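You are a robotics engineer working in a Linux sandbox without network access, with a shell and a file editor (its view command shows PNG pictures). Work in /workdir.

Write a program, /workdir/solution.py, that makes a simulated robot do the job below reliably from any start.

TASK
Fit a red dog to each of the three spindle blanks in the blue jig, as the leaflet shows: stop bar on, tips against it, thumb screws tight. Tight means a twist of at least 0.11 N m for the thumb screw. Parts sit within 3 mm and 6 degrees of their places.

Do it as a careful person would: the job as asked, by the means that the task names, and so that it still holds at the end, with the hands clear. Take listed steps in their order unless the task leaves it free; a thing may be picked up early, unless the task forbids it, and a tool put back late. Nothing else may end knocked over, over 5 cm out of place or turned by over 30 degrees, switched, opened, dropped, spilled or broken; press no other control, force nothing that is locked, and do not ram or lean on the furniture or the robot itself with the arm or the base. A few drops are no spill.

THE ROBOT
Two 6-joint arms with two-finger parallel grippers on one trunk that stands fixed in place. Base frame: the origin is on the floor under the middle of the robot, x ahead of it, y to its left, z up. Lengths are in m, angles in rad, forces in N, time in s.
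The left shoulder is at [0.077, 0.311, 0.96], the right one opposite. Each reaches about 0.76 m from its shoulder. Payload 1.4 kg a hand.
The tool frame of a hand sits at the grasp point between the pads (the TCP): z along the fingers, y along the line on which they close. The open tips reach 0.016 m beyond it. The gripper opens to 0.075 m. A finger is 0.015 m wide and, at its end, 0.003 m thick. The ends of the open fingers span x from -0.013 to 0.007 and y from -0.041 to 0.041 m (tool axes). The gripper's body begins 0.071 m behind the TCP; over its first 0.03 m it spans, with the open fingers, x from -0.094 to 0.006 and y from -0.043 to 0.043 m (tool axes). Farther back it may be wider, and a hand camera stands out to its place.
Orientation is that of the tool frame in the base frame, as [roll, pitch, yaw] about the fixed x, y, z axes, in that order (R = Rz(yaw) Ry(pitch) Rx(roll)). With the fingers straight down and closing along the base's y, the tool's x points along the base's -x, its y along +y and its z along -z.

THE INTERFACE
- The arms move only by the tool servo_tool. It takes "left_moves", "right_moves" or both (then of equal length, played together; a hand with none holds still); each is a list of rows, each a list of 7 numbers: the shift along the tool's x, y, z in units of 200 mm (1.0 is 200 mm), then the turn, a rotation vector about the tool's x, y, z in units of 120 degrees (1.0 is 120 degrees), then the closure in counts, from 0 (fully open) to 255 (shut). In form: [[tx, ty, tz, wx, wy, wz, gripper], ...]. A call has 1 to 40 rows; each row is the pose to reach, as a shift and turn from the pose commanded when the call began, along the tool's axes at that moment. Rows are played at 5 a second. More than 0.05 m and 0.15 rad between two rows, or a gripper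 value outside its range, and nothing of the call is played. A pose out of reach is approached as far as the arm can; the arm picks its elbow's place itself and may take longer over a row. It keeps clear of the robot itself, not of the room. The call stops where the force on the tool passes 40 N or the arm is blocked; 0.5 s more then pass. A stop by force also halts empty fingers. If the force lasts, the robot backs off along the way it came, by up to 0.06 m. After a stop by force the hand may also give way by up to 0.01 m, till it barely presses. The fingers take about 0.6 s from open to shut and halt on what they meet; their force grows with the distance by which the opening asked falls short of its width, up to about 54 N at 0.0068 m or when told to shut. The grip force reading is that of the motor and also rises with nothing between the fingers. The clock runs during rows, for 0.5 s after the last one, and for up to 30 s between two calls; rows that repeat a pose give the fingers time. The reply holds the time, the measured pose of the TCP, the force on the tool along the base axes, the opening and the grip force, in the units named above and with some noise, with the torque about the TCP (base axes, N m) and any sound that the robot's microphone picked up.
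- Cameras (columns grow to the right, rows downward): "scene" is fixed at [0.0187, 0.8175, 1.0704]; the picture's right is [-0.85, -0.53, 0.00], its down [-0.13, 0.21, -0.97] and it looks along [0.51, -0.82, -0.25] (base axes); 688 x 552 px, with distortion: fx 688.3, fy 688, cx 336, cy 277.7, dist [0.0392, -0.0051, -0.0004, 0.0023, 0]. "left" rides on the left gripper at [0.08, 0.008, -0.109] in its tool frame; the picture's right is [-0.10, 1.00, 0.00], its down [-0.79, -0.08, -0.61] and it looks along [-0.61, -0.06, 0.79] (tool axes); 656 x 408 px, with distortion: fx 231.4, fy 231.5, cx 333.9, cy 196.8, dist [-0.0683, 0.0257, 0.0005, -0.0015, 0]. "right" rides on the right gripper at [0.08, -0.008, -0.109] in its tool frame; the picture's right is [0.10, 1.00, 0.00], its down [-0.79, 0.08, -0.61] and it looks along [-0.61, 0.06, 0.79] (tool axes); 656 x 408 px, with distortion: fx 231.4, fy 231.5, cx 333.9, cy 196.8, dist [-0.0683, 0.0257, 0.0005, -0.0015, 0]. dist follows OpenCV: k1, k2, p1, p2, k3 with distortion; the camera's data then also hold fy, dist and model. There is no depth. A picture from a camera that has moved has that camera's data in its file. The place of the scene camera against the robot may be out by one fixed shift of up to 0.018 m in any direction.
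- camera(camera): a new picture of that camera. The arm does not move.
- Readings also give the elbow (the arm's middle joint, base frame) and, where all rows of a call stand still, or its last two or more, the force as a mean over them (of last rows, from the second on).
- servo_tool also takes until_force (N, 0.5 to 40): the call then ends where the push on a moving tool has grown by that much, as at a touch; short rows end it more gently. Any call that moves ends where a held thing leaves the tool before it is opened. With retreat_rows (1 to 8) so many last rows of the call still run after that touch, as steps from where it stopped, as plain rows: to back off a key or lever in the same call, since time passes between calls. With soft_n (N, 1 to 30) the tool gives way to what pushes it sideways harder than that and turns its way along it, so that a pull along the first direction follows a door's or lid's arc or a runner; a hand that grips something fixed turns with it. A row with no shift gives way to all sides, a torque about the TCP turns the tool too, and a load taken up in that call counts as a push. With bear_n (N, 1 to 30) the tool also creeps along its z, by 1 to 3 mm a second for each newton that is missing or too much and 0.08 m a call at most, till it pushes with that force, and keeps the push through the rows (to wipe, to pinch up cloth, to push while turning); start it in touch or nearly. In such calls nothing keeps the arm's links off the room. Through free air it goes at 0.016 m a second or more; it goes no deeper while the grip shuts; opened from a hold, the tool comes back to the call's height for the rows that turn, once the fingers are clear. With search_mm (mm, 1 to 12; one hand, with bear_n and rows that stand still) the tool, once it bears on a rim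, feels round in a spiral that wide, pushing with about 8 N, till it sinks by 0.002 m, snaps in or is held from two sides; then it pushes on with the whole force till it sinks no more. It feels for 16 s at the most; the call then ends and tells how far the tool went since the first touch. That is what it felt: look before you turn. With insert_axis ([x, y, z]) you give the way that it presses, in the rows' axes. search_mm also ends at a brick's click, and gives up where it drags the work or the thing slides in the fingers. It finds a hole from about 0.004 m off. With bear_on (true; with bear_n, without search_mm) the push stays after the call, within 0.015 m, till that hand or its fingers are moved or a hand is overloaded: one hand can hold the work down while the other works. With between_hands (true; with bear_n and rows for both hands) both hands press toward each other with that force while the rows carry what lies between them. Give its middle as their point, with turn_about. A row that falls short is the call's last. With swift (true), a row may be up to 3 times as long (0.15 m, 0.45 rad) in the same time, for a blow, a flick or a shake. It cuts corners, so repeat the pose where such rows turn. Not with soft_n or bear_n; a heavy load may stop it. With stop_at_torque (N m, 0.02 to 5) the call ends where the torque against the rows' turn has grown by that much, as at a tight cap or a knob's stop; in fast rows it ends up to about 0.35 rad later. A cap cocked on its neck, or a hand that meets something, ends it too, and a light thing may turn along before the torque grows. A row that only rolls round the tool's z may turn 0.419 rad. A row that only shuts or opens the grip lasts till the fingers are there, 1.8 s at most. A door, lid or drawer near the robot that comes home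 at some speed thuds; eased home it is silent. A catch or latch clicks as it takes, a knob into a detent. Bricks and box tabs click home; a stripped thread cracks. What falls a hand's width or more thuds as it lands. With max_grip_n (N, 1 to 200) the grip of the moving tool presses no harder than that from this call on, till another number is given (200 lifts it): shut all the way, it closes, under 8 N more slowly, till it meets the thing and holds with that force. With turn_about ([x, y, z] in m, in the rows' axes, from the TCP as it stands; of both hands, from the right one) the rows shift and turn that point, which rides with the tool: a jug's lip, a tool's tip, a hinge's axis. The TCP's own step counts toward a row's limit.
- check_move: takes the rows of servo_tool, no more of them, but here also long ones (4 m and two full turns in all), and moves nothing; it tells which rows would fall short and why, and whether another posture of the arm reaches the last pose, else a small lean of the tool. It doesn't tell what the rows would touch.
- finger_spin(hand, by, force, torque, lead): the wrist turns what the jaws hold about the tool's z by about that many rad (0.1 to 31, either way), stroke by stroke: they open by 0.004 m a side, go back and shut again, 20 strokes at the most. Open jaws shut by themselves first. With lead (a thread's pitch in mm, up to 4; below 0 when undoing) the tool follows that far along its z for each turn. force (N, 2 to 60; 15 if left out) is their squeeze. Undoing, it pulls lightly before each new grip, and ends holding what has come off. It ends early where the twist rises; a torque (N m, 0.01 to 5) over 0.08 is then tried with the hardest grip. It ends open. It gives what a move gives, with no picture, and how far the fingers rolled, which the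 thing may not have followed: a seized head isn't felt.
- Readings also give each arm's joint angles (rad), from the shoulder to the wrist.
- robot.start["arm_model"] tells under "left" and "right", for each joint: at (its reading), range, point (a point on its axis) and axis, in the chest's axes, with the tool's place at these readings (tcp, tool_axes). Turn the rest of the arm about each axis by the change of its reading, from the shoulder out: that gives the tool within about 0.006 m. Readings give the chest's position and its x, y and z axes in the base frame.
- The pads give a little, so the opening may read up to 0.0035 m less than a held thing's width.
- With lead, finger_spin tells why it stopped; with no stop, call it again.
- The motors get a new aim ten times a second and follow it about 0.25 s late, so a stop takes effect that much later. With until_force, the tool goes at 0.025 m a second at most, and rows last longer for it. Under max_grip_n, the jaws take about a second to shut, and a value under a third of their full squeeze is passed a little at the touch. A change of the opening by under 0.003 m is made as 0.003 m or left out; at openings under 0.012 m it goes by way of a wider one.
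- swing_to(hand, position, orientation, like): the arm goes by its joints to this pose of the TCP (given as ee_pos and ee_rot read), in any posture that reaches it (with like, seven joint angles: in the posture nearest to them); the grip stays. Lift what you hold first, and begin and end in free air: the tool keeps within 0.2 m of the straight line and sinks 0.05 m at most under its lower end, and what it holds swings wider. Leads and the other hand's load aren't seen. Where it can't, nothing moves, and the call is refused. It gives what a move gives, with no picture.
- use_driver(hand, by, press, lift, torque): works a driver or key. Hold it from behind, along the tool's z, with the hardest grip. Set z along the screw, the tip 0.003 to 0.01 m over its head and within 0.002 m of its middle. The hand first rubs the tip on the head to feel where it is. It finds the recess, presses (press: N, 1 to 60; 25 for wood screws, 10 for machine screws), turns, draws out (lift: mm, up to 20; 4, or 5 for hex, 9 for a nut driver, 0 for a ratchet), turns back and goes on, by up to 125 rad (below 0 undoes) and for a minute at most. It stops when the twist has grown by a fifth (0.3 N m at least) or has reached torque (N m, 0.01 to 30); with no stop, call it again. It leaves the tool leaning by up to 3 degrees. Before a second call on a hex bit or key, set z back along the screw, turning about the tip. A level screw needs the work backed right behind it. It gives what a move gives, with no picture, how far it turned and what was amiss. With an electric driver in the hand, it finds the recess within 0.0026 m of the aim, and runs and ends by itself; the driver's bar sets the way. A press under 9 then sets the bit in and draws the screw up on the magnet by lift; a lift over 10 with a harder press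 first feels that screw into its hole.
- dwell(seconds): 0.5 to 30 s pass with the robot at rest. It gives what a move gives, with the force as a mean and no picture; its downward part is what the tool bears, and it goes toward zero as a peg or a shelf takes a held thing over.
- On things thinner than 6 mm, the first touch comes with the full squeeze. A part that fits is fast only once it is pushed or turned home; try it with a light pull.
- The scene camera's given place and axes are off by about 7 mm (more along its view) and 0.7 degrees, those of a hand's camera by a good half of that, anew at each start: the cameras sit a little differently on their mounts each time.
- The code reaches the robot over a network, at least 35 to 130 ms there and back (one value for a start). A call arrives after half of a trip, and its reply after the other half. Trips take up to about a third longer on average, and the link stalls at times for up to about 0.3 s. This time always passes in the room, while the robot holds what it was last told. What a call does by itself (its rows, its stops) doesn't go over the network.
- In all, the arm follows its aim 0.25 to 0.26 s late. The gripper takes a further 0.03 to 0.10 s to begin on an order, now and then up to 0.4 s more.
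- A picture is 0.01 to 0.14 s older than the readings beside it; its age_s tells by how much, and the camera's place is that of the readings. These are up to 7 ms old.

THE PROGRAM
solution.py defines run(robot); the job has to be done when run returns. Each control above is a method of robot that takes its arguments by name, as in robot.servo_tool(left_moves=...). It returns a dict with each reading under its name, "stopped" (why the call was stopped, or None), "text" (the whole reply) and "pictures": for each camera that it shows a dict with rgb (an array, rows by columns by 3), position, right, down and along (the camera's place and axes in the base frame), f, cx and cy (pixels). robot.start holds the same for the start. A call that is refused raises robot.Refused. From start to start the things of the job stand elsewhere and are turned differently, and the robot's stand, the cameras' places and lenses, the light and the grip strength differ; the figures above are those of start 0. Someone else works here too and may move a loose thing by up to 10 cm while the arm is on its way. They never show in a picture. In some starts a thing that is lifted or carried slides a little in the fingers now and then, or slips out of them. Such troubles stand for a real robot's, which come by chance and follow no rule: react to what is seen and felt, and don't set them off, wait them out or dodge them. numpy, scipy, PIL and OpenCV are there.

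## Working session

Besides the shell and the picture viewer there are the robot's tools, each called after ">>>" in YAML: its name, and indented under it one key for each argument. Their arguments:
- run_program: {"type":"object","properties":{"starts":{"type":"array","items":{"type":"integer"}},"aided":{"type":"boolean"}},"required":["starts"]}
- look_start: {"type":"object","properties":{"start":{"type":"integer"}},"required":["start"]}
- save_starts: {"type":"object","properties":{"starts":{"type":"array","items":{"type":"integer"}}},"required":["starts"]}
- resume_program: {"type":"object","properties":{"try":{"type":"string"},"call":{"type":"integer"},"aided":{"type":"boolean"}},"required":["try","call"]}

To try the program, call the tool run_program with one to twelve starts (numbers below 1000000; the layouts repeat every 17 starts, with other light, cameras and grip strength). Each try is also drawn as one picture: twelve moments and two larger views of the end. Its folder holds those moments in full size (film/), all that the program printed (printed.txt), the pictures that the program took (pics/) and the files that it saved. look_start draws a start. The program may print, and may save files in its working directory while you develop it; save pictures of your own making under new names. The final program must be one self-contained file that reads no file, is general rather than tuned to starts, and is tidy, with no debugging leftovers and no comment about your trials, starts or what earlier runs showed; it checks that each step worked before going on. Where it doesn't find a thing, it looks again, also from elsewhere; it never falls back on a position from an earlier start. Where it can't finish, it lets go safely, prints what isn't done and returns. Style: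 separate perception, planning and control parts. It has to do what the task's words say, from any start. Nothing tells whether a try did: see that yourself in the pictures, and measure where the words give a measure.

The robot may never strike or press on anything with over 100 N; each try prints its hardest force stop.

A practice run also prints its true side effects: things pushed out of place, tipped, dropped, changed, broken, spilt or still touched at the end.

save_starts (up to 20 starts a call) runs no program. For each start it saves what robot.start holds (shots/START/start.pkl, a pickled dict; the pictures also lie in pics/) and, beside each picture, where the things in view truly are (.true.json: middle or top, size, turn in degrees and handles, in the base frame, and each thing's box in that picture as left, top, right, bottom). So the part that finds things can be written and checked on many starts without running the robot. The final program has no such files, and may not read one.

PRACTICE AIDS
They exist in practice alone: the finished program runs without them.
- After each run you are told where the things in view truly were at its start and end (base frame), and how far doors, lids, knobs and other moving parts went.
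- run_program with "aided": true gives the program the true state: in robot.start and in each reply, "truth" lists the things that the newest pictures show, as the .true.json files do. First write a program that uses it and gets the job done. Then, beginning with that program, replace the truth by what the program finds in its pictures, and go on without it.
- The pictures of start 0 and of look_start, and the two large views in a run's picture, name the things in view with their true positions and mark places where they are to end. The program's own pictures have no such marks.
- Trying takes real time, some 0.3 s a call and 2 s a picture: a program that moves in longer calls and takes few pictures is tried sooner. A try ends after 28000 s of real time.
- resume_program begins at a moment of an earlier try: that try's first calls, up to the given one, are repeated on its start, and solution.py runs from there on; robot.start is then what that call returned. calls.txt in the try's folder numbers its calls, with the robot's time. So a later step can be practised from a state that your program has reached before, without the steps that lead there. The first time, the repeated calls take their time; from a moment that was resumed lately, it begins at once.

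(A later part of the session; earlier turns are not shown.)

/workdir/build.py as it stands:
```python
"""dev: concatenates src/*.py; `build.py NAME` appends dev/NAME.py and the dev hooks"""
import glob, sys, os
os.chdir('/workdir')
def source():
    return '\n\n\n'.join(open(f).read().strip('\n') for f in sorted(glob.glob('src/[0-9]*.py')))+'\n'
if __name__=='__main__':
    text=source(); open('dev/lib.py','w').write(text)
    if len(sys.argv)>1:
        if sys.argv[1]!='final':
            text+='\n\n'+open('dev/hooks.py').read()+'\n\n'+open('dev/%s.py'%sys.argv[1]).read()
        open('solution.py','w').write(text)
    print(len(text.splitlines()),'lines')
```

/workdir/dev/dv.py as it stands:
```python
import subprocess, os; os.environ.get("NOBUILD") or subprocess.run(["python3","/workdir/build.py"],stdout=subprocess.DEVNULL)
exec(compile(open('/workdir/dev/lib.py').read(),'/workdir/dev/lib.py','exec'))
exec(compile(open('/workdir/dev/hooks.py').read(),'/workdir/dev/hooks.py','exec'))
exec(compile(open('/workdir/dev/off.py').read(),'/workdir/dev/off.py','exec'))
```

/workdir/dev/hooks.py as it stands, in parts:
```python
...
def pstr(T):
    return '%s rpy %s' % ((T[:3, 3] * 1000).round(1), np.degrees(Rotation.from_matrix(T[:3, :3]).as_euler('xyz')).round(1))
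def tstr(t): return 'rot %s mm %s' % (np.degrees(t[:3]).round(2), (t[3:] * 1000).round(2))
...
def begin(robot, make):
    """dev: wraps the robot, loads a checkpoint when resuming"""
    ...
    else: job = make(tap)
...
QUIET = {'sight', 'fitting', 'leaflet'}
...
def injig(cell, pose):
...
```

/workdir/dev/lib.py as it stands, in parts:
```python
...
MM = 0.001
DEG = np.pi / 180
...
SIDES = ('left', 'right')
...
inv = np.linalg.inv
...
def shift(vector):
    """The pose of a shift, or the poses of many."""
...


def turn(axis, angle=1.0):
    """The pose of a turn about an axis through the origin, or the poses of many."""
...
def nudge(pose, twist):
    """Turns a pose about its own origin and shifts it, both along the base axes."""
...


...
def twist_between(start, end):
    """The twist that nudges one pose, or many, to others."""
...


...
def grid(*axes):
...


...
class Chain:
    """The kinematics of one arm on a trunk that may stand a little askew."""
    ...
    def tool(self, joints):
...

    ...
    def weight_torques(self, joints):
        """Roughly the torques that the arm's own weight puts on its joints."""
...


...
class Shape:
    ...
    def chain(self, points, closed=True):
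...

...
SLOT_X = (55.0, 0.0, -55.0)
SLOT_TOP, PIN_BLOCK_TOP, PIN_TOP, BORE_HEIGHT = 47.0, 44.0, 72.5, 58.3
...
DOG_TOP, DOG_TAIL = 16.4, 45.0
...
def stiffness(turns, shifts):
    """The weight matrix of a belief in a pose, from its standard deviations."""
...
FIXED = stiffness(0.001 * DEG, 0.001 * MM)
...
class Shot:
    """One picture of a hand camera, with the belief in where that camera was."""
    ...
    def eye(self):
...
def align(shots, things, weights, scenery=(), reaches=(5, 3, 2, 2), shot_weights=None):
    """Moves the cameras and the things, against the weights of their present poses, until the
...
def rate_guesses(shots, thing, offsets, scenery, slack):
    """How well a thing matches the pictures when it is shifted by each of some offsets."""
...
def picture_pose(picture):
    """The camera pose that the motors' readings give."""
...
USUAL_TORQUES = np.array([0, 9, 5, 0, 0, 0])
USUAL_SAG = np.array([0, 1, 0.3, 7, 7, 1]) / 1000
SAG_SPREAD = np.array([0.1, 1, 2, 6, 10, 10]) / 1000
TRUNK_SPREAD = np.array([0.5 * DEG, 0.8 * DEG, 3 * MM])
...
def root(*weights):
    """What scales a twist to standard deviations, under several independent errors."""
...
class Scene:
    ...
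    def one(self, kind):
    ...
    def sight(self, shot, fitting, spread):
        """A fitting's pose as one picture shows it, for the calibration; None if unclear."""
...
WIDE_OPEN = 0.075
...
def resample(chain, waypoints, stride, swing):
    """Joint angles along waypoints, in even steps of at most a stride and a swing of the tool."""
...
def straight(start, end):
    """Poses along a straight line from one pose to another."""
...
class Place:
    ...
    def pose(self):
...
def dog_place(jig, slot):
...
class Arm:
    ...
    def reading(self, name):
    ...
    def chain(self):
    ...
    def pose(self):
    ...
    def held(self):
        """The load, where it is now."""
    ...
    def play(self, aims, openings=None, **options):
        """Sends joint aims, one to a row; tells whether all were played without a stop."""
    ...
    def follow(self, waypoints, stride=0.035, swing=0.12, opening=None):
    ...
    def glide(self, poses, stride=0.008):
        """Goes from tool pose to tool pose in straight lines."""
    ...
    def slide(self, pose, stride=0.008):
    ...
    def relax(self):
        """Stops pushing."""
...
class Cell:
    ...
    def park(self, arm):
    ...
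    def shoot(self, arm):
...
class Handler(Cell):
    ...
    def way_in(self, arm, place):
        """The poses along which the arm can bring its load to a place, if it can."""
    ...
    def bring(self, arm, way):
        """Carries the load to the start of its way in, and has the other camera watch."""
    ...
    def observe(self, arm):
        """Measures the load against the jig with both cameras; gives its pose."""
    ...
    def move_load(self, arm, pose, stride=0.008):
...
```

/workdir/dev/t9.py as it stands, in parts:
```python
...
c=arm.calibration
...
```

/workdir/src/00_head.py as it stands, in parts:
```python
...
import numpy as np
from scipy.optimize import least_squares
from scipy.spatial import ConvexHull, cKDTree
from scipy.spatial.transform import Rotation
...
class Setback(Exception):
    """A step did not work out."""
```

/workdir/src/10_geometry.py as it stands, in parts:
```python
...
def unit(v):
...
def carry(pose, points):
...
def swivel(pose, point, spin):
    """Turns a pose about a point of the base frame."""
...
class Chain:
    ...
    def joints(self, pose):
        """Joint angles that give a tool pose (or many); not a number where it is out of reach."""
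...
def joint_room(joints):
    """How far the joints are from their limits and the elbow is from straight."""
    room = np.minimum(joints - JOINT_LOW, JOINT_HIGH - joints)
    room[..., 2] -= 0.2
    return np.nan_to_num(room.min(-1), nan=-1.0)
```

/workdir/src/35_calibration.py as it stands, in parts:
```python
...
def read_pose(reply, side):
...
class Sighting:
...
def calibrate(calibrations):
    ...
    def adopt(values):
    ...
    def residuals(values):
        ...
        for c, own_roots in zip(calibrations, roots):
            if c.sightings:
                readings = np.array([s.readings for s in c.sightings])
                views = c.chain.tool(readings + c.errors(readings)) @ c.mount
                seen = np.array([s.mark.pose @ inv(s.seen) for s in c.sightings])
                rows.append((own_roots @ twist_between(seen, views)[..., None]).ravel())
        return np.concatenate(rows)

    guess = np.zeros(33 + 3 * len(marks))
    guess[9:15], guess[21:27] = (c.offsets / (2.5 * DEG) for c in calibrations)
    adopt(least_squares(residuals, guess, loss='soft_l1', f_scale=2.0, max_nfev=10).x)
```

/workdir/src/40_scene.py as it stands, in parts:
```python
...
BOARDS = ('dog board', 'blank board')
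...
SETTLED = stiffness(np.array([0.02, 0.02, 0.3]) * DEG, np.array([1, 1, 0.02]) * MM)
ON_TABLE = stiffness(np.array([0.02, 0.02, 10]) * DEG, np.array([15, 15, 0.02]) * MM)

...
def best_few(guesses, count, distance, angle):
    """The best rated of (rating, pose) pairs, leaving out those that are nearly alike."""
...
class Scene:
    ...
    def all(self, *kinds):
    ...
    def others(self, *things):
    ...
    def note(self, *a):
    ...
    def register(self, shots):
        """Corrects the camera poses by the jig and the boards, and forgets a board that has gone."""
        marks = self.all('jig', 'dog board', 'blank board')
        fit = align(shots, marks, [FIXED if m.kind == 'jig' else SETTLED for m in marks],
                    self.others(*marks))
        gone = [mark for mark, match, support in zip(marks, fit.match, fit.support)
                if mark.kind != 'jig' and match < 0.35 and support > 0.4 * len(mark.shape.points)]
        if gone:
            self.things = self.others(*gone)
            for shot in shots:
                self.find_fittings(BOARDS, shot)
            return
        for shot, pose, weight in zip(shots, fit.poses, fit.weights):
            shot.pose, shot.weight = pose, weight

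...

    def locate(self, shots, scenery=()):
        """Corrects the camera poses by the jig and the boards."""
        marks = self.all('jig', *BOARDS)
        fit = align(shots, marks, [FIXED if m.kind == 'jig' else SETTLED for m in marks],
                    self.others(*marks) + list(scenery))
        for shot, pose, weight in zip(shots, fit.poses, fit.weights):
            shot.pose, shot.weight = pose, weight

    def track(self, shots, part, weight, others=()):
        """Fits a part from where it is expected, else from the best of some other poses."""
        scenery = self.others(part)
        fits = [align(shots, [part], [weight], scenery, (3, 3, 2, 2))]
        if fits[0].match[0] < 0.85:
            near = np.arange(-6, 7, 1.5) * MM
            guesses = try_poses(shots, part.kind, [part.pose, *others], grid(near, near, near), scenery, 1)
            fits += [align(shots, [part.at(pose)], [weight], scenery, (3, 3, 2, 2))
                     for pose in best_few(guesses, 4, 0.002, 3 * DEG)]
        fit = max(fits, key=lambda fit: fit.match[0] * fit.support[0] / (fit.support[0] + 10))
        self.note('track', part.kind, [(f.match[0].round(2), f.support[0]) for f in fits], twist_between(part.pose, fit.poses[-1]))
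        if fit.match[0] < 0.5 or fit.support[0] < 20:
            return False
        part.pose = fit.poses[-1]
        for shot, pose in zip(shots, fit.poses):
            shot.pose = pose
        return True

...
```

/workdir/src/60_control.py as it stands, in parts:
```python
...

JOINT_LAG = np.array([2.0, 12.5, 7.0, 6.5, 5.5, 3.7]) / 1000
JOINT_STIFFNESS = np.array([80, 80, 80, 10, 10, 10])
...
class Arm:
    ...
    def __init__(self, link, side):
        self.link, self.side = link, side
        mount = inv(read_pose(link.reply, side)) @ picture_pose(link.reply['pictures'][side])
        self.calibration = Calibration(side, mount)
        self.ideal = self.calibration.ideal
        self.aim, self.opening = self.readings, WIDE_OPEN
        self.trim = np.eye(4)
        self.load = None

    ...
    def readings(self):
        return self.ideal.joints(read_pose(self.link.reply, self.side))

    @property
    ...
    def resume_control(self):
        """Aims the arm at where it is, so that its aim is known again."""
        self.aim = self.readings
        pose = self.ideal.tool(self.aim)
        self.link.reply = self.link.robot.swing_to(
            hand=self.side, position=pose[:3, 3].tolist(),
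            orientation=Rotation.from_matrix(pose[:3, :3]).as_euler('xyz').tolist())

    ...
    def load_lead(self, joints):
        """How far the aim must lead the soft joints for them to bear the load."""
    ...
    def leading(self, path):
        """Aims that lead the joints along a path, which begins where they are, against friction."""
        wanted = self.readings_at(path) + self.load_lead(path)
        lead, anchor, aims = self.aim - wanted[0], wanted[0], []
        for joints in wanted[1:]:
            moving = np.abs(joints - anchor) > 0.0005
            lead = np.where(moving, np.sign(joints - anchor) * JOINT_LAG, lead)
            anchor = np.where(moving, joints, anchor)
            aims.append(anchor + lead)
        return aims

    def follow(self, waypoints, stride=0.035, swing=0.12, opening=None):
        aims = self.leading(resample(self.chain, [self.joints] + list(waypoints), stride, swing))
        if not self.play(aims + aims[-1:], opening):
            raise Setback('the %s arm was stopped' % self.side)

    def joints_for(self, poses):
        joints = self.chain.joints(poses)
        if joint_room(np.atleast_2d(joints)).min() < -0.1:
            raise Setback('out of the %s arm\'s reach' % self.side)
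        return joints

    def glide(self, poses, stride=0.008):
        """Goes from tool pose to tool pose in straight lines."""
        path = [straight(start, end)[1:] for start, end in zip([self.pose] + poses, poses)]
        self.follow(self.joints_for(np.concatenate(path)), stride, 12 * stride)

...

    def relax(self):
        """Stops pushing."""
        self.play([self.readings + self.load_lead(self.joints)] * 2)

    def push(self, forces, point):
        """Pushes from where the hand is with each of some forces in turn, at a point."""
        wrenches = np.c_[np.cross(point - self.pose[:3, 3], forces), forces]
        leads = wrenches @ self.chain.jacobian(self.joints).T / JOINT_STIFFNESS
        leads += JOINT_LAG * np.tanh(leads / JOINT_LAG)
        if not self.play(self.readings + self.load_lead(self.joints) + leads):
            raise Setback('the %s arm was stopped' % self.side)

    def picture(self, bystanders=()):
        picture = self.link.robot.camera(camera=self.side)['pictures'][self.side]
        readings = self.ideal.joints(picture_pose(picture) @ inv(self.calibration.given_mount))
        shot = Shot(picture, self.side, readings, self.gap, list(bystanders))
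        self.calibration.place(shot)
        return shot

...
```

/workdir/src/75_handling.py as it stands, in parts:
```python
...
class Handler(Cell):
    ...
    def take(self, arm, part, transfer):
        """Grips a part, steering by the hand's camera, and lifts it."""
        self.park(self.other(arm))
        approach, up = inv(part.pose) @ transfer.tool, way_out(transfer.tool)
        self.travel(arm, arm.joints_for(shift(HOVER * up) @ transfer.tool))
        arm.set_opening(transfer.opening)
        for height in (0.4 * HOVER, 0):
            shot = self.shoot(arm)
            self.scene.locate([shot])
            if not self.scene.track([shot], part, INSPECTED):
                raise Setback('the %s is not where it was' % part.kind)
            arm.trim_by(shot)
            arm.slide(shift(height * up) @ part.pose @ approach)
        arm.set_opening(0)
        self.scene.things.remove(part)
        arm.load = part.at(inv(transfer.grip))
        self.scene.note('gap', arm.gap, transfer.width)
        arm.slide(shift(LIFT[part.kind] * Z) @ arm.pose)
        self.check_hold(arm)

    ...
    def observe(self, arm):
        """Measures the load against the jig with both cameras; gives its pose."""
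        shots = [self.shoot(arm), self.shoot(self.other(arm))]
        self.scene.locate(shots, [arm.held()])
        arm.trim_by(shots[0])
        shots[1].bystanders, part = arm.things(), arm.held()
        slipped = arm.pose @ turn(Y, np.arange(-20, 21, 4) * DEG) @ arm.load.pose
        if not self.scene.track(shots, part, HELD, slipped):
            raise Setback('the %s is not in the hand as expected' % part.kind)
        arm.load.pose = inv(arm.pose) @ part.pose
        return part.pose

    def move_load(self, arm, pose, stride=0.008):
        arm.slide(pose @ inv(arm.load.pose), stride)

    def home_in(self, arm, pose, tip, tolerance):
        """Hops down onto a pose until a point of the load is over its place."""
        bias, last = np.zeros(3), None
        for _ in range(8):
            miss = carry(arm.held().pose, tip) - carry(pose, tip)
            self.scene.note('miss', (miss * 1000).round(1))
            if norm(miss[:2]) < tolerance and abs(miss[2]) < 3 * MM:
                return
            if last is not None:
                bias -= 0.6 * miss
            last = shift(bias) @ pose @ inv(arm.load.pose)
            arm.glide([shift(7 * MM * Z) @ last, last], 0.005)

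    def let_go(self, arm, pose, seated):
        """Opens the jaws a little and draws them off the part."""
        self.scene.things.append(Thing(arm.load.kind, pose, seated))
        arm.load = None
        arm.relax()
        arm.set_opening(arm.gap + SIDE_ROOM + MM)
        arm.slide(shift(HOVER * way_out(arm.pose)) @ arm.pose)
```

```bash
cd /workdir; cat >> dev/t9.py <<'E'
    print('      read cam',pstr(picture_pose(p)),' model',pstr(P0),' true',pstr(b[1]), 'FKback',tstr(twist_between(arm.ideal.tool(r)@c.given_mount,picture_pose(p))))
print(c.offsets*1e3,c.sag*1e3,pstr(c.chain.base))
print(np.array([s.readings for s in c.sightings]))
E
python3 dev/t9.py | tail -42
```

```text
      read cam [456.2  86.1 867.6] rpy [95.7  0.1 87.9]  model [441.9 101.5 867.3] rpy [100.6   0.7  91.1]  true [443.3  99.5 868.4] rpy [100.1   0.9  90.8] FKback rot [ 0. -0. -0.] mm [0. 0. 0.]
021 232 [0.96 0.96 0.96 0.96] [467. 162.] rot [-0.06 -0.18 -0.1 ] mm [0.4  0.18 0.72] dq [-1. -3.  4. -5. -1. -2.] q [0.48 0.93 1.03 0.62 1.94 0.44] 0.3s
      read cam [458.1  70.6 894.9] rpy [105.   -6.4  90.3]  model [446.8  84.8 896.8] rpy [109.6  -6.3  93.5]  true [447.   85.3 897.1] rpy [109.4  -6.3  93.4] FKback rot [ 0.  0. -0.] mm [ 0. -0.  0.]
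021 236 [0.97 0.97 0.97 0.74] [508. 165.] rot [-0.04 -0.25 -0.26] mm [-3.15 -1.05  0.88] dq [  4. -29.  54. -29.   1.  -1.] q [0.46 1.12 0.67 0.9  1.86 0.38] 0.3s
      read cam [467.2  76.4 903.9] rpy [112.5  -7.3  85.8]  model [457.6  89.8 907.8] rpy [117.1  -7.   89.3]  true [454.1  89.4 908.1] rpy [116.9  -7.   89.1] FKback rot [-0.  0. -0.] mm [-0.  0.  0.]
021 242 [0.84 0.84 0.84 0.84] [537.  88.] rot [-0.12 -0.22 -0.22] mm [-0.44 -1.26  0.55] dq [ 2. -6. 10. -9. -1. -1.] q [0.46 0.92 1.   0.68 1.92 0.31] 0.3s
      read cam [456.5  91.8 911.9] rpy [107.3 -10.3  84.8]  model [444.8 105.3 914.3] rpy [111.8  -9.7  87.7]  true [444.2 104.7 914.4] rpy [111.6  -9.6  87.6] FKback rot [-0.  0.  0.] mm [ 0. -0.  0.]
021 247 [0.87 0.88 0.88 0.88] [531.  63.] rot [ 0.22 -0.52  0.16] mm [1.18 1.41 2.04] dq [-1. -6.  6. -7.  7. -1.] q [0.47 0.92 1.01 0.69 1.93 0.31] 0.3s
      read cam [453.8  92.1 911.5] rpy [107.7 -10.8  84.6]  model [442.2 105.6 914. ] rpy [112.2 -10.2  87.6]  true [442.8 106.4 914.9] rpy [111.7 -10.5  87.9] FKback rot [ 0.  0. -0.] mm [ 0. -0. -0.]
022 217 [0.88 0.88 0.88 0.88] [544. 108.] rot [-0.07  0.01 -0.3 ] mm [-2.63 -1.51 -0.53] dq [  4. -13.  27. -14.  -2.  -1.] q [0.4  1.04 0.81 0.8  1.7  0.38] 0.3s
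      read cam [472.1  92.4 907.2] rpy [113.    1.1  84.6]  model [461.4 105.9 911.8] rpy [118.    1.6  88.8]  true [458.8 105.1 911.3] rpy [118.    1.7  88.6] FKback rot [-0.  0. -0.] mm [-0. -0. -0.]
022 221 [0.9  0.9  0.9  0.77] [512.  76.] rot [-0.32 -0.13 -0.36] mm [-3.07 -2.95  1.08] dq [  5. -21.  36. -19.  -5.   1.] q [0.39 1.09 0.74 0.83 1.71 0.36] 0.3s
      read cam [477.6  96.1 902.8] rpy [113.4   0.2  84.6]  model [466.9 109.6 907.5] rpy [118.4   0.8  88.7]  true [463.8 107.8 908.3] rpy [118.2   1.1  88.4] FKback rot [-0.  0. -0.] mm [-0. -0.  0.]
022 227 [0.93 0.94 0.93 0.33] [481. 137.] rot [-0.14 -0.15 -0.07] mm [0.73 0.17 1.02] dq [-1. -2.  0. -2. -2. -2.] q [0.42 0.88 1.13 0.5  1.77 0.38] 0.3s
      read cam [464.4  89.2 896.1] rpy [104.8   0.2  85.3]  model [451.6 103.6 898.3] rpy [109.8   0.9  89. ]  true [452.2 104.1 899. ] rpy [109.6   1.1  89. ] FKback rot [-0.  0. -0.] mm [ 0. -0.  0.]
022 231 [0.92 0.92 0.44 0.92] [513. 153.] rot [-0.18 -0.44 -0.25] mm [ 0.85 -2.56  2.11] dq [ 4. -2. -1. -5. -0. -1.] q [0.42 0.88 1.17 0.48 1.77 0.38] 0.3s
      read cam [461.   91.6 889.1] rpy [105.5   0.1  85.7]  model [448.1 105.9 891.7] rpy [110.5   0.8  89.5]  true [448.6 104.1 892.8] rpy [110.    1.   89.2] FKback rot [-0.  0. -0.] mm [ 0.  0. -0.]
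022 238 [0.38 0.96 0.96 0.76] [517. 170.] rot [-0.03 -0.05 -0.01] mm [-6.38  3.16 -1.82] dq [ -1. -72. 148. -77.  -0.  -1.] q [0.45 1.18 0.54 0.99 1.85 0.39] 0.3s
      read cam [469.6  76.5 909.1] rpy [113.8  -7.   85.9]  model [460.6  89.6 913.4] rpy [118.4  -6.8  89.5]  true [454.2  92.8 911.4] rpy [118.3  -6.7  89.5] FKback rot [0. 0. 0.] mm [ 0. -0. -0.]
022 242 [0.34 0.96 0.96 0.96] [479. 161.] rot [ 0.14 -0.08 -0.02] mm [-7.95  4.67 -1.2 ] dq [ -1. -92. 186. -95.   2.  -2.] q [0.45 1.2  0.51 0.97 1.85 0.44] 0.3s
      read cam [476.8  67.4 902.5] rpy [111.9  -4.8  89.2]  model [467.9  80.9 906.3] rpy [116.6  -4.8  92.8]  true [459.9  85.4 904.9] rpy [116.5  -4.9  92.8] FKback rot [-0.  0. -0.] mm [ 0. -0. -0.]
022 248 [0.23 0.21 0.22 0.28] [515. 197.] rot [-0.43 -0.13 -0.53] mm [-11.46   0.05 -12.8 ] dq [  7. -44. 135. -96.  -6.   1.] q [0.47 0.98 0.99 0.62 1.95 0.43] 0.3s
      read cam [464.8  71.5 883. ] rpy [105.3  -7.4  90.5]  model [453.6  85.9 884.9] rpy [109.8  -7.3  93.6]  true [441.9  87.6 871.9] rpy [109.7  -6.9  93.1] FKback rot [ 0.  0. -0.] mm [ 0. -0.  0.]
[-31.27  15.85  24.28  58.33 -33.36  47.92] [ 0.    0.86  2.08  7.09 20.3   0.45] [ 60.  300.  961.2] rpy [ 0.2 -1.4 -0. ]
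[[ 0.32  0.64  1.05  1.29  1.42 -0.54]
 [ 1.08  1.23  0.54  1.34  2.47 -0.98]
 [-0.47  0.61  1.41  1.39  0.65 -1.93]
 [-0.47  0.61  1.41  1.39  0.65 -1.93]
 [ 0.69  0.95  0.86  1.12  1.74 -1.89]
 [ 0.69  0.95  0.86  1.12  1.74 -1.89]
 [ 0.69  0.95  0.86  1.12  1.74 -1.89]
 [ 0.76  0.95  0.99  0.82  2.29  0.81]
 [ 0.76  0.95  0.99  0.82  2.29  0.81]
 [ 0.76  0.95  0.99  0.82  2.29  0.81]
 [ 0.39  0.85  1.08  0.77  1.45 -0.21]
 [ 0.39  0.85  1.08  0.77  1.45 -0.21]
 [ 0.27  0.84  1.14  0.72  1.89 -1.31]
 [ 0.27  0.84  1.14  0.72  1.89 -1.31]
 [-0.18  0.31  1.86  0.93  1.58 -1.84]
 [ 0.64  0.32  1.83  0.9   1.54 -1.01]
 [ 0.64  0.32  1.83  0.9   1.54 -1.01]
 [ 0.64  0.32  1.83  0.9   1.54 -1.01]]
```

```bash
cd /workdir; python3 - <<'E'
import re
s=open('src/40_scene.py').read()
old=s[s.index('    def locate(self'):s.index('    def track(self')]
new='''    def locate(self, shot, scenery=()):
        """Corrects a camera's pose by the jig, what is seated on it and the boards."""
        marks = self.all('jig', *BOARDS) + [thing for thing in self.things if thing.seated]
        scenery, start = self.others(*marks) + list(scenery), shot.pose
        weights = [SETTLED if mark.kind in BOARDS else FIXED for mark in marks]

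        def fit_from(pose):
            shot.pose = pose
            fit = align([shot], marks, weights, scenery, (6, 4, 3, 2, 2), [STRAYING_CAMERA])
            return fit.match @ fit.support / (fit.support.sum() + 10), fit

        fits = [fit_from(start)]
        if fits[0][0] < 0.75:
            offsets = grid(*[np.arange(-14, 15, 2) * MM] * 3)
            ratings = sum(rate_guesses([shot], mark, offsets, self.others(mark), 2) for mark in marks[:3])
            fits += map(fit_from, best_few(zip(ratings, shift(-offsets) @ start), 3, 0.005, 1))
        match, fit = max(fits, key=lambda entry: entry[0])
        self.note('locate', shot.side, [m for m, _ in fits], fit.support, twist_between(start, fit.poses[0]))
        shot.pose, shot.weight = (fit.poses[0], fit.weights[0]) if match > 0.5 else (start, STRAYING_CAMERA)

'''
s=s.replace(old,new)
s=s.replace("ON_TABLE = ","STRAYING_CAMERA = stiffness(0.6 * DEG, 3 * MM)\nON_TABLE = ")
open('src/40_scene.py','w').write(s)
s=open('src/75_handling.py').read()
s=s.replace("self.scene.locate([shot])","self.scene.locate(shot)").replace("        self.scene.locate(shots, [arm.held()])\n","        for shot in shots:\n            self.scene.locate(shot, [arm.held()])\n")
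open('src/75_handling.py','w').write(s)
E
cat > dev/x_rad.py <<'E'
def run(robot):
    tap, cell = begin(robot, Handler)
    try:
        for a in cell.arms: a.trim = np.eye(4)
        arm = cell.arms[0]; QUIET.add('locate'); c = arm.calibration
        arm.slide(shift(25 * MM * Z) @ arm.pose); cell.park(cell.arms[1])
        q0 = arm.joints; print(q0)
        for d in (0.7, 0.4, 0.1, -0.1, -0.25, -0.4, -0.5, -0.6, -0.5, -0.4, -0.25, 0.1, 0.4):
            q = q0.copy(); dd = 1.0 + d - q0[2]; q[1:4] += np.array([-.52, 1, -.48]) * dd
            arm.follow([q], .008, .1); arm.play([arm.aim])
            ja = arm.reading('joint angles')[[0, 1, 3, 4, 5, 6]]; r = arm.readings
            sh = cell.shoot(arm); P0 = sh.pose; cell.scene.locate(sh, [arm.held()])
            print('read', ja, 'ik-read', ((r - ja) * 1e3).round(0), 'FK', ((arm.ideal.tool(ja)[:3, 3] - arm.reading('ee_pos')) * 1e3).round(1), tstr(twist_between(P0 @ inv(c.mount), sh.pose @ inv(c.mount))), 'F', arm.reading('force'))
    except Exception: traceback.print_exc(file=sys.stdout)
E
python3 build.py x_rad
```

```text
2201 lines
```

>>> resume_program:
  try: "016_start0"
  call: 171

```text
start 0: the program ran to its end; ended at 378 s after 42 calls; force stops 0; side effects: carrier is still touched; picture: runs/023_start0/film.png
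truly, at the start (base frame, m): stop bar middle [0.605, 0.275, 0.761], turned -4.0 degrees; carrier dog middle [0.54, 0.34, 0.784], turned -94.0 degrees; spindle blank middle [0.517, -0.192, 0.77], turned 147.0 degrees; carrier dog middle [0.535, 0.28, 0.784], turned -94.0 degrees; spindle blank middle [0.565, -0.206, 0.77], turned 73.0 degrees; carrier dog middle [0.531, 0.221, 0.784], turned -94.0 degrees; spindle blank middle [0.613, -0.22, 0.77], turned 0.0 degrees; thumb screw middle [0.421, 0.458, 0.751], turned 104.0 degrees; thumb screw middle [0.38, 0.369, 0.751], turned -44.0 degrees; thumb screw middle [0.383, 0.175, 0.751], turned -163.0 degrees; dog board middle [0.535, 0.28, 0.763], turned -94.0 degrees
truly, at the end (base frame, m): stop bar middle [0.54, 0.114, 0.795], turned 90.0 degrees; carrier dog middle [0.54, 0.34, 0.784], turned -94.0 degrees; spindle blank middle [0.517, -0.192, 0.77], turned 147.0 degrees; carrier dog middle [0.539, 0.115, 0.837], turned -88.0 degrees; spindle blank middle [0.565, -0.206, 0.77], turned 73.0 degrees; carrier dog middle [0.531, 0.221, 0.784], turned -94.0 degrees; spindle blank middle [0.613, -0.22, 0.77], turned 0.0 degrees; thumb screw middle [0.421, 0.458, 0.751], turned 104.0 degrees; thumb screw middle [0.38, 0.369, 0.751], turned -44.0 degrees; thumb screw middle [0.383, 0.175, 0.751], turned -163.0 degrees; dog board middle [0.535, 0.28, 0.763], turned -94.0 degrees; dog fitting leaflet middle [0.8, 0.161, 0.873], turned -79.0 degrees; blank board middle [0.565, -0.206, 0.755], turned -107.0 degrees
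 -1. -2.] FK [-0.3 -0.3  0.1] rot [-0.28 -0.13 -0.29] mm [ 1.   -2.41 -0.16] F [-0.1  0.1 -0.2]
read [0.43 0.69 1.39 0.57 1.82 0.35] ik-read [-1. -0.  2. -2. -1. -2.] FK [ 0.  -0.5  0.4] rot [-0.02 -0.17  0.05] mm [1.03 0.84 0.51] F [-1.9  1.8 -1.3]
read [0.43 0.85 1.07 0.7  1.81 0.37] ik-read [-1. -2.  2. -2. -1. -0.] FK [-0.1 -0.1 -0.3] rot [-0.14 -0.24  0.02] mm [0.45 0.86 0.85] F [-2.5  1.1 -0.5]
read [0.43 0.96 0.86 0.8  1.81 0.37] ik-read [ 1.  2. -2.  2. -1. -0.] FK [0.3 0.5 0.2] rot [-0.22 -0.32  0.  ] mm [-0.82  0.86  0.83] F [-3.8  1.3 -1.6]
read [0.43 1.03 0.72 0.87 1.81 0.37] ik-read [ 1.  3. -3.  1. -1. -1.] FK [0.1 0.8 0.6] rot [-0.2  -0.2  -0.01] mm [-2.12  1.47  0.16] F [-2.3  1.7 -1.5]
read [0.43 1.11 0.58 0.94 1.81 0.37] ik-read [ 1. -5.  7. -5. -1. -1.] FK [ 0.1  0.4 -0.7] rot [-0.25 -0.24 -0.05] mm [-4.97  2.8  -0.48] F [-3.9  1.7 -1.6]
read [0.43 1.15 0.48 0.99 1.81 0.37] ik-read [ 1. -0.  1. -1.  0. -1.] FK [0.3 0.6 0.1] rot [-0.26 -0.28 -0.02] mm [-10.21   4.87  -1.46] F [-2.5  1.7 -0.8]
   [#196 servo_tool: stops so far: 1 | stopped in row 1 (left hand): the arm was blocked; the commanded pose is now the measured one]
   [#197 swing_to: stops so far: 1]
read [0.43 1.23 0.52 1.02 1.8  0.37] ik-read [ 0. -1.  1. -0. -1. -1.] FK [ 0.1  0.2 -0. ] rot [0. 0. 0.] mm [0. 0. 0.] F [ 3.3 -1.6 -0.5]
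   [#199 servo_tool: stops so far: 1]
   [#200 servo_tool: stops so far: 1]
read [0.43 1.15 0.49 0.97 1.81 0.37] ik-read [-1. -3.  2. -2.  0.  1.] FK [-0.6 -0.5 -0.9] rot [-0.26 -0.19 -0.1 ] mm [-9.53  3.67 -2.39] F [-0.9  0.6 -0.9]
   [#202 servo_tool: stops so far: 1]
   [#203 servo_tool: stops so far: 1]
read [0.43 1.12 0.56 0.95 1.8  0.37] ik-read [-0.  3. -4.  2. -0. -1.] FK [-0.1 -0.2  0.6] rot [-0.17  0.17 -0.09] mm [-5.14  2.5  -2.11] F [ 3.  -1.3 -0.9]
   [#205 servo_tool: stops so far: 1]
   [#206 servo_tool: stops so far: 1]
read [0.43 1.04 0.72 0.88 1.81 0.37] ik-read [ 1.  2. -3.  1.  0.  0.] FK [-0.   0.4  0.1] rot [-0.25 -0.15 -0.06] mm [-2.75  1.19 -1.15] F [ 1.6 -0.4 -0.7]
   [#208 servo_tool: stops so far: 1]
   [#209 servo_tool: stops so far: 1]
read [0.43 0.86 1.07 0.7  1.8  0.37] ik-read [ 1. -2.  2. -3. -0. -1.] FK [-0.1  0.4 -0.6] rot [-0.2  -0.13 -0.21] mm [-0.75 -1.14 -0.39] F [ 2.2 -0.3 -0.6]
   [#211 servo_tool: stops so far: 1]
   [#212 servo_tool: stops so far: 1]
read [0.43 0.7  1.37 0.56 1.81 0.37] ik-read [-1. -0. -3.  2. -1. -1.] FK [-0.4 -0.1 -0.7] rot [-0.26 -0.12 -0.17] mm [ 0.51 -0.71 -0.37] F [ 1.1 -0.6 -0.8]
```

```bash
cd /workdir; sed -i 's/room\[..., 2\] -= 0.2/room[..., 2] -= 0.4/' src/10_geometry.py; cat > dev/x_ins.py <<'E'
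def run(robot):
    tap, cell = begin(robot, Handler); QUIET.add('locate'); QUIET.add('track')
    try:
        for a in cell.arms: a.trim = np.eye(4)
        arm = cell.arms[0]; jig = cell.scene.one('jig')
        for slot in SLOT_X[:2]:
            place = dog_place(jig, slot); way = cell.way_in(arm, place)
            tip = -DOG_TAIL * MM * Z; mouth = np.array([slot, 0, SLOT_TOP]) * MM; entry = shift((SLOT_TOP - BORE_HEIGHT + DOG_TAIL) * MM * Z) @ way[-1]
            cell.bring(arm, way)
            def where(): return ((carry(injig(cell, arm.held().pose), tip) - mouth) * 1e3).round(1)
            def ang(): return np.degrees(twist_between(entry, arm.held().pose)[:3]).round(1)
            for d in ((-1, 1), (-1, -1)) * 3:
                lean = jig.pose[:3, :3] @ unit(np.r_[d, 0]); M = carry(entry, tip)
                tilted = swivel(entry, M, np.cross(Z, lean) * 6 * DEG)
                def at(aside, up, pose=tilted): return shift((aside * lean + up * Z) * MM) @ pose @ inv(arm.load.pose)
                arm.glide([at(-3, 20), at(-3, 12)]); a0 = where(); cell.observe(arm); a = where()
                arm.glide([at(-3, -2.5), at(4, -3.5)], .002); b = where(); F = arm.reading('force'); cell.observe(arm)
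                print(d, 'hover', a0, a, 'swept', b, 'seen', where(), ang(), 'F', F, 'q', arm.joints[2].round(2))
                arm.relax(); cell.move_load(arm, shift(12 * MM * Z) @ arm.held().pose)
    except Exception: traceback.print_exc(file=sys.stdout)
E
python3 build.py x_ins
```

```text
2207 lines
```

>>> resume_program:
  try: "016_start0"
  call: 171

```text
start 0: the program ran to its end; ended at 488 s after 106 calls; force stops 0; side effects: carrier is still touched; picture: runs/024_start0/film.png
truly, at the start (base frame, m): stop bar middle [0.605, 0.275, 0.761], turned -4.0 degrees; carrier dog middle [0.54, 0.34, 0.784], turned -94.0 degrees; spindle blank middle [0.517, -0.192, 0.77], turned 147.0 degrees; carrier dog middle [0.535, 0.28, 0.784], turned -94.0 degrees; spindle blank middle [0.565, -0.206, 0.77], turned 73.0 degrees; carrier dog middle [0.531, 0.221, 0.784], turned -94.0 degrees; spindle blank middle [0.613, -0.22, 0.77], turned 0.0 degrees; thumb screw middle [0.421, 0.458, 0.751], turned 104.0 degrees; thumb screw middle [0.38, 0.369, 0.751], turned -44.0 degrees; thumb screw middle [0.383, 0.175, 0.751], turned -163.0 degrees; dog board middle [0.535, 0.28, 0.763], turned -94.0 degrees
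truly, at the end (base frame, m): stop bar middle [0.54, 0.114, 0.795], turned 90.0 degrees; carrier dog middle [0.54, 0.34, 0.784], turned -94.0 degrees; spindle blank middle [0.517, -0.192, 0.77], turned 147.0 degrees; carrier dog middle [0.536, 0.086, 0.824], turned -88.0 degrees; spindle blank middle [0.565, -0.206, 0.77], turned 73.0 degrees; carrier dog middle [0.531, 0.221, 0.784], turned -94.0 degrees; spindle blank middle [0.613, -0.22, 0.77], turned 0.0 degrees; thumb screw middle [0.421, 0.458, 0.751], turned 104.0 degrees; thumb screw middle [0.38, 0.369, 0.751], turned -44.0 degrees; thumb screw middle [0.383, 0.175, 0.751], turned -163.0 degrees; blank board middle [0.565, -0.206, 0.755], turned -107.0 degrees; dog board middle [0.535, 0.28, 0.763], turned -94.0 degrees; dog fitting leaflet middle [0.8, 0.161, 0.873], turned -79.0 degrees
resumed /workdir/runs/016_start0/ck_171_doghover.pkl clock 335.7
(-1, 1) hover [-1.8 -0.7  2. ] [-0.9 -3.1  3.6] swept [ 2.7 -2.5  0.6] seen [ 2.3 -3.   0.2] [-4.6 -4.9 -0. ] F [ 1.7 -1.5  0.1] q 1.25
(-1, -1) hover [ 2.3  2.4 10.4] [ 3.4  5.1 11. ] swept [ 2.7 -1.6  0.9] seen [ 2.2 -1.  -0.1] [ 4.5 -3.9 -0.1] F [ 1.8 -0.7  0.8] q 1.07
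(-1, 1) hover [ 0.7 -1.1  6.7] [-0.1 -4.   7.2] swept [ 2.3 -1.9  0.2] seen [ 2.5 -2.3  0.1] [-4.6 -5.7 -0.3] F [ 1.2 -0.6  0. ] q 1.29
(-1, -1) hover [ 2.7  3.2 10.5] [ 3.8  5.9 11.2] swept [ 3.9 -1.9  1.2] seen [ 3.1 -1.1  0.3] [ 4.4 -4.6  0. ] F [ 2.1 -0.5  0. ] q 1.07
(-1, 1) hover [ 1.7 -2.1  5.6] [ 1.4 -4.9  6.5] swept [ 2.1 -1.9  0.7] seen [ 1.8 -2.5  0.1] [-4.6 -5.1  0. ] F [ 1.7 -1.1 -0.1] q 1.27
(-1, -1) hover [ 2.   2.5 10.9] [ 3.2  5.  11.7] swept [ 4.3 -0.7  1.2] seen [3.7 0.2 0.4] [ 4.6 -4.7 -0.1] F [2.8 0.5 1.3] q 1.06
(-1, 1) hover [-0.4 -1.7  6.5] [-0.2 -5.2  7.5] swept [ 1.3 -1.3  0.2] seen [ 1.  -1.5 -0.5] [-4.9 -4.8 -0.1] F [ 1.3 -0.6 -0.5] q 1.61
(-1, -1) hover [ 2.2  1.5 11.2] [ 3.7  3.5 12. ] swept [ 2.3 -1.8  1. ] seen [ 1.7 -1.1 -0. ] [ 4.2 -4.5  0.5] F [ 1.  -1.1  0.5] q 1.46
(-1, 1) hover [ 3.2 -3.8 12.2] [ 2.7 -6.1 13.3] swept [ 1.4 -1.6  0.5] seen [ 1.  -2.1 -0.6] [-5.  -4.8 -0.3] F [ 1.7 -1.5  0.8] q 1.62
(-1, -1) hover [ 1.9  1.9 11.7] [ 3.4  4.2 12.7] swept [-0.2 -0.8 -0.8] seen [-0.1 -0.1 -1.9] [ 4.5 -4.8  0.2] F [1.5 0.3 0.2] q 1.47
(-1, 1) hover [ 2.1 -3.5  7.8] [ 1.  -5.9  9. ] swept [ 1.3 -3.2  0.5] seen [ 0.9 -3.8 -0.4] [-5.3 -4.6 -0.4] F [ 0.4 -2.3 -0.3] q 1.6
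(-1, -1) hover [1.6 2.7 9.7] [ 3.2  5.3 10.2] swept [ 0.6 -0.5 -1.6] seen [ 0.   0.  -2.3] [ 4.4 -4.6  0.4] F [ 1.  -0.4 -1.1] q 1.46
```

```bash
cd /workdir; cat dev/t5.py dev/t6.py | head -50
```

```text
exec(open('/workdir/dev/dv.py').read())
sc,S,C=undump('/tmp/pt7.pkl'); part=sc.one('bar'); ch=C['left'].chain; g=GRIPS['bar']
obs=sc.others(part)+[FURNITURE]; p=Pickups(ch,part,obs)
G,P=np.nonzero(np.isfinite(p.costs)); print(len(G))
from collections import Counter
print(Counter(tuple(np.degrees(SKEWS['bar'][k]).round()[1:]) for k in P))
for gi,pi in list(zip(G,P))[::len(G)//14]:
    t=p.poses[pi]@g.poses[gi]
    local=carry(inv(t)@part.pose,SKINS['bar'][0]); x,y,z=local.T; b=(z < 0.018) & (x < 0.009) & (x > 0.9 * z - 0.022)
    w=2*np.abs(y[b]).max()
    print(np.degrees(SKEWS['bar'][pi]),(g.poses[gi][:3,3]*1e3).round(),g.poses[gi][:3,2].round(1),g.widths[gi],'y',(y[b].min()*1e3).round(),(y[b].max()*1e3).round(),ch.joints(t),[(o.kind,round(1e3*r,1)) for o in obs for r in hand_rooms(t[None],np.array([w+SIDE_ROOM]),[o]) if r<.003])
# reach table
for roll in (0,30,50,70,90):
    row=[]
    for tilt in (0,10,20,30,40):
        r=np.arange(.4,.8,.002); T=shift(np.c_[.06+r,.3+0*r,.76+0*r])@turn(Y,-tilt*DEG)@turn(Z,np.pi+roll*DEG)@FINGERS_DOWN
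        row.append(r[joint_room(Chain('left').joints(T))>.05].max())
    print(roll,np.array(row)*1000)
exec(open('/workdir/dev/dv.py').read())
import glob
D=[]
for f in sorted(glob.glob('/workdir/runs/009_*/survey.pkl')):
    job,S,log=undump(f); d=[]
    tr={t['name']:t for s in S for t in (s.truth or [])}
    for side,a in job.arms.items():
        c=a.calibration
        L=[l for l in log if l[1]!='camera']
        Q=np.array([joints_for(side,read_pose(l[3],side)) for l in L])
        for q,m,seen,w in c.sightings:
            if m.kind!='blank board':
                e=np.abs(Q-q).max(1); k=np.nonzero(e<e.min()+0.01)[0][0]
                d.append((side,q,m.kind,seen,w,np.sign(q-Q[k-1])))
    D.append((f.split('/')[-2],d,{s:(a.calibration.finger_mount,a.calibration.mount_weight) for s,a in job.arms.items()},{t.kind:t.pose for t in job.scene.things},tr))
    print(f,len(d),e.min())
pickle.dump(D,open('/tmp/sight.pkl','wb'))
```

```bash
cd /workdir; cat > dev/t6.py <<'E'
exec(open('/workdir/dev/dv.py').read())
D=pickle.load(open('/tmp/sight.pkl','rb'))
for name,d,mounts,things,tr in D:
    d=[e for e in d if e[1][2]>0.7]
    kinds=sorted({e[2] for e in d}); ideal={s:Chain(s) for s in SIDES}
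    R=[root(e[4],stiffness(.15*DEG,.6*MM)) for e in d]
    seats={s:inv(root(mounts[s][1],stiffness(.1*DEG,.3*MM))) for s in SIDES}
    def res(v,use):
        trunk,sag,arms,back,places=np.split(v,[3,9,33,45]); roll,pitch,rise=trunk*TRUNK_SPREAD; out=[v]
        for e,r in zip(d,R):
            side,q,kind,seen,w,sg=e; k=SIDES.index(side); own=arms.reshape(2,12)[k]
            ch=Chain(side,shift(rise*Z)@turn([roll,pitch,0])); qq=q+own[:6]*2.5*DEG+(USUAL_SAG+sag*SAG_SPREAD)*(ideal[side].weight_torques(q)-USUAL_TORQUES)-use*back.reshape(2,6)[k]*.004*sg
            yaw,x,y=.1*places.reshape(-1,3)[kinds.index(kind)]
            out.append(r@twist_between(nudge(things[kind],np.r_[0,0,yaw,x,y,0])@inv(seen),ch.tool(qq)@nudge(mounts[side][0],seats[side]@own[6:])))
        return np.concatenate(out)
    c=[]
    for use in (np.zeros(6),np.array([1,0,0,0,0,0]),np.ones(6)):
        s=least_squares(res,np.zeros(45+3*len(kinds)),args=(use,),loss='soft_l1',f_scale=2,max_nfev=8); c.append(round(s.cost))
    print(name,len(d),c,(s.x[33:45].reshape(2,6)*4).round(1).tolist(),flush=True)
E
timeout 550 python3 dev/t6.py
```

```text
009_start1 25 [261, 261, 260] [[-0.0, 0.0, 0.0, -0.0, -0.0, 0.0], [0.1, 0.0, 0.0, 0.0, 0.0, -0.0]]
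009_start10 22 [153, 151, 150] [[0.4, -0.0, -0.1, 0.2, -0.0, 0.0], [0.3, 0.0, 0.1, -0.1, -0.1, -0.0]]
009_start12 27 [238, 238, 236] [[0.1, -0.1, -0.0, 0.0, -0.2, 0.1], [0.2, 0.2, -0.2, 0.2, -0.0, -0.0]]
009_start14 26 [556, 556, 555] [[-0.0, -0.0, -0.0, 0.0, -0.0, -0.0], [0.0, -0.0, -0.1, -0.0, 0.0, -0.1]]
009_start15 27 [86, 84, 79] [[0.1, 0.9, 0.3, 0.2, -1.2, 0.4], [0.8, -0.2, -0.3, 1.3, 0.3, -0.6]]
009_start16 24 [443, 442, 440] [[0.1, -0.0, 0.0, -0.0, -0.0, 0.1], [0.2, 0.1, -0.1, 0.1, 0.0, 0.0]]
009_start4 26 [188, 175, 167] [[-0.1, 0.5, -0.1, 0.4, -0.7, 0.3], [1.8, 0.7, 0.5, -0.0, 0.4, 0.2]]
009_start5 30 [906, 903, 902] [[0.1, 0.0, 0.1, 0.0, -0.0, 0.1], [0.2, -0.1, -0.1, -0.0, -0.1, 0.0]]
009_start7 23 [216, 221, 219] [[0.3, 0.1, 0.0, 0.1, -0.2, 0.1], [-0.2, -0.3, -0.1, 0.0, 0.1, 0.0]]
009_start8 25 [240, 222, 213] [[0.9, 1.9, 0.7, 0.0, 0.9, 1.0], [2.7, 0.2, -0.1, 0.5, 1.2, 0.5]]
```

```bash
cd /workdir; python3 - <<'E'
s=open('dev/t6.py').read()
s=s.replace("s=least_squares(res,np.zeros(45+3*len(kinds)),args=(use,),loss='soft_l1',f_scale=2,max_nfev=8); c.append(round(s.cost))",
"""x=np.zeros(45+3*len(kinds))
        for it in range(9):
            r=res(x,use)
            if it in(0,2,5): J=np.array([res(x+1e-4*e,use)-r for e in np.eye(len(x))]).T/1e-4
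            w=1/np.sqrt(1+(r/2)**2) if it>1 else np.ones(len(r)); w[:len(x)]=1
            x=x-np.linalg.solve((J.T*w)@J,(J.T*w)@r)
        c.append(round(np.sum(4*(np.sqrt(1+(res(x,use)/2)**2)-1))))""").replace("s.x[33:45]","x[33:45]")
open('dev/t6.py','w').write(s)
E
timeout 550 python3 dev/t6.py
```

```text
009_start1 25 [49, 39, 34] [[0.8, 0.9, 0.6, 0.3, -0.4, 0.3], [1.9, 2.1, 0.7, -0.3, 1.5, 0.7]]
009_start10 22 [58, 46, 43] [[2.4, 0.6, -1.1, -0.4, 1.0, 1.3], [1.9, 0.5, -0.1, -0.4, 0.4, 0.2]]
009_start12 27 [103, 102, 94] [[1.1, 2.2, 1.3, 0.4, 0.0, 0.2], [0.4, 2.1, 1.4, 0.8, 1.9, -0.3]]
009_start14 26 [74, 72, 66] [[1.2, -0.2, -1.9, 0.4, 1.2, 0.4], [1.0, 0.8, 0.3, 1.3, -0.2, 0.9]]
009_start15 27 [57, 52, 48] [[0.6, 1.3, 0.7, 0.5, 0.6, 0.3], [1.7, 0.2, 0.5, 1.4, 0.2, -1.0]]
009_start16 24 [61, 52, 45] [[1.3, 0.0, -0.6, -0.4, 3.1, 1.3], [2.0, 1.9, 1.2, -0.6, 1.6, 0.4]]
009_start4 26 [63, 49, 42] [[-0.0, 0.5, -1.4, -0.7, -0.6, 0.6], [2.3, 3.0, 1.6, 0.1, 0.0, 0.6]]
009_start5 30 [72, 62, 59] [[2.1, 1.1, 2.3, 0.1, 0.7, 0.1], [2.6, 1.2, 0.4, 0.0, 0.6, 0.2]]
009_start7 23 [52, 42, 40] [[-0.3, 1.4, 0.6, 0.4, 1.3, 0.6], [2.0, 0.5, 0.3, 1.1, 1.3, 0.3]]
009_start8 25 [95, 79, 71] [[1.1, 1.7, 0.6, -0.2, -0.0, 1.6], [4.5, 1.9, 1.5, 1.2, 2.0, 0.2]]
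```

```bash
cd /workdir; python3 - <<'E'
s=open('src/35_calibration.py').read()
old=s[s.index("    guess = np.zeros(33"):]
new='''    values = np.zeros(33 + 3 * len(marks))
    for k in range(10):
        misfit = residuals(values)
        if k % 4 == 0:
            slopes = np.array([residuals(values + 1e-4 * e) - misfit for e in np.eye(len(values))]) / 1e-4
        trust = 1 / np.hypot(1, misfit / 2 * (k > 1))
        values = values - np.linalg.solve(slopes * trust @ slopes.T, slopes * trust @ misfit)
    adopt(values)
'''
s=s.replace(old,new)
open('src/35_calibration.py','w').write(s)
s=open('src/00_head.py').read().replace("from scipy.optimize import least_squares\n",""); open('src/00_head.py','w').write(s)

s=open('src/60_control.py').read()
s=s.replace("JOINT_LAG = np.array([2.0, 12.5, 7.0, 6.5, 5.5, 3.7]) / 1000","BACKLASH = np.array([2.0, 1.2, 0.6, 0.4, 1.0, 0.5]) / 1000\nJOINT_LAG = np.array([2.0, 12.5, 7.0, 6.5, 5.5, 3.7]) / 1000 + BACKLASH")
s=s.replace("""        self.aim, self.opening = self.readings, WIDE_OPEN
""","""        self.senses = np.zeros(6)
        self.aim, self.opening = self.readings, WIDE_OPEN
""")
s=s.replace("""        return self.ideal.joints(read_pose(self.link.reply, self.side))
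""","""        \"\"\"The motors' angles less the backlash, in the senses in which they last turned.\"\"\"
        return self.ideal.joints(read_pose(self.link.reply, self.side)) - BACKLASH * self.senses
""")
s=s.replace("""        self.aim = self.readings
        pose = self.ideal.tool(self.aim)
""","""        pose = read_pose(self.link.reply, self.side)
        self.aim = self.ideal.joints(pose)
""")
s=s.replace("""            lead = np.where(moving, np.sign(joints - anchor) * JOINT_LAG, lead)
""","""            self.senses = np.where(moving, np.sign(joints - anchor), self.senses)
            lead = np.where(moving, self.senses * JOINT_LAG, lead)
""")
old=s[s.index("    def follow("):s.index("    def joints_for(")]
s=s.replace(old,'''    def follow(self, *legs, stride=0.035):
        """Goes through lists of joint waypoints, and comes to rest after each."""
        path = [self.joints]
        for waypoints in legs:
            path += [*resample(self.chain, [path[-1], *waypoints], stride, min(12 * stride, 0.12))[1:]]
            path += path[-1:]
        if not self.play(self.leading(np.array(path))):
            raise Setback('the %s arm was stopped' % self.side)

''')
old=s[s.index("    def glide("):s.index("    def relax(")]
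s=s.replace(old,'''    def glide(self, *poses, stride=0.006):
        """Goes from tool pose to tool pose in straight lines."""
        self.follow(*(self.joints_for(straight(start, end)[1:])
                      for start, end in zip((self.pose, *poses), poses)), stride=stride)

''')
s=s.replace("""        leads += JOINT_LAG * np.tanh(leads / JOINT_LAG)
        if not self.play(self.readings + self.load_lead(self.joints) + leads):
""","""        aims = self.readings + self.load_lead(self.joints) + leads + JOINT_LAG * np.tanh(leads / JOINT_LAG)
        self.senses = np.where(np.abs(leads[-1]) > JOINT_LAG, np.sign(leads[-1]), self.senses)
        if not self.play(aims):
""")
s=s.replace("""        shot = Shot(picture, self.side, readings, self.gap, list(bystanders))
        self.calibration.place(shot)
""","""        shot = Shot(picture, self.side, readings - BACKLASH * self.senses, self.gap, list(bystanders))
        self.calibration.place(shot)
        shot.pose = self.trim @ shot.pose
""")
open('src/60_control.py','w').write(s)
s=open('src/75_handling.py').read()
s=s.replace("arm.slide(pose @ inv(arm.load.pose), stride)","arm.glide(pose @ inv(arm.load.pose), stride=stride)").replace("arm.slide(","arm.glide(")
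old=s[s.index("    def home_in("):s.index("    def let_go(")]
s=s.replace(old,'')
open('src/75_handling.py','w').write(s)
E
cat > dev/x_ins.py <<'E'
def run(robot):
    tap, cell = begin(robot, Handler); QUIET.add('locate'); QUIET.add('track')
    try:
        for a in cell.arms: a.trim = np.eye(4); a.senses = np.zeros(6)
        arm = cell.arms[0]; jig = cell.scene.one('jig')
        for slot in SLOT_X[:2]:
            place = dog_place(jig, slot); way = cell.way_in(arm, place)
            tip = -DOG_TAIL * MM * Z; mouth = np.array([slot, 0, SLOT_TOP]) * MM; entry = shift((SLOT_TOP - BORE_HEIGHT + DOG_TAIL) * MM * Z) @ way[-1]
            cell.bring(arm, way)
            def where(): return ((carry(injig(cell, arm.held().pose), tip) - mouth) * 1e3).round(1)
            def ang(): return np.degrees(twist_between(entry, arm.held().pose)[:3]).round(1)
            for d in ((-1, 1), (-1, -1)) * 4:
                lean = jig.pose[:3, :3] @ unit(np.r_[d, 0]); M = carry(entry, tip)
                tilted = swivel(entry, M, np.cross(Z, lean) * 7 * DEG)
                def at(aside, up, pose=tilted): return shift((aside * lean + up * Z) * MM) @ pose @ inv(arm.load.pose)
                arm.glide(at(-3, 22), at(-3, 12), stride=.004); a0 = where(); cell.observe(arm); a = where()
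                arm.glide(at(-3, -1.5), stride=.003); b0 = where()
                arm.push(np.array([-2 * Z + k * lean for k in (0, 1, 1.5, 2, 2.5, 3, 3.5, 3.5)]), carry(arm.held().pose, tip)); b = where(); F = arm.reading('force'); cell.observe(arm)
                print(d, 'hover', a0, a, 'landed', b0, 'swept', b, 'seen', where(), ang(), 'F', F, 'q', arm.joints[2].round(2))
                arm.relax(); cell.move_load(arm, shift(12 * MM * Z) @ arm.held().pose)
    except Exception: traceback.print_exc(file=sys.stdout)
E
python3 build.py x_ins
```

```text
2206 lines
```

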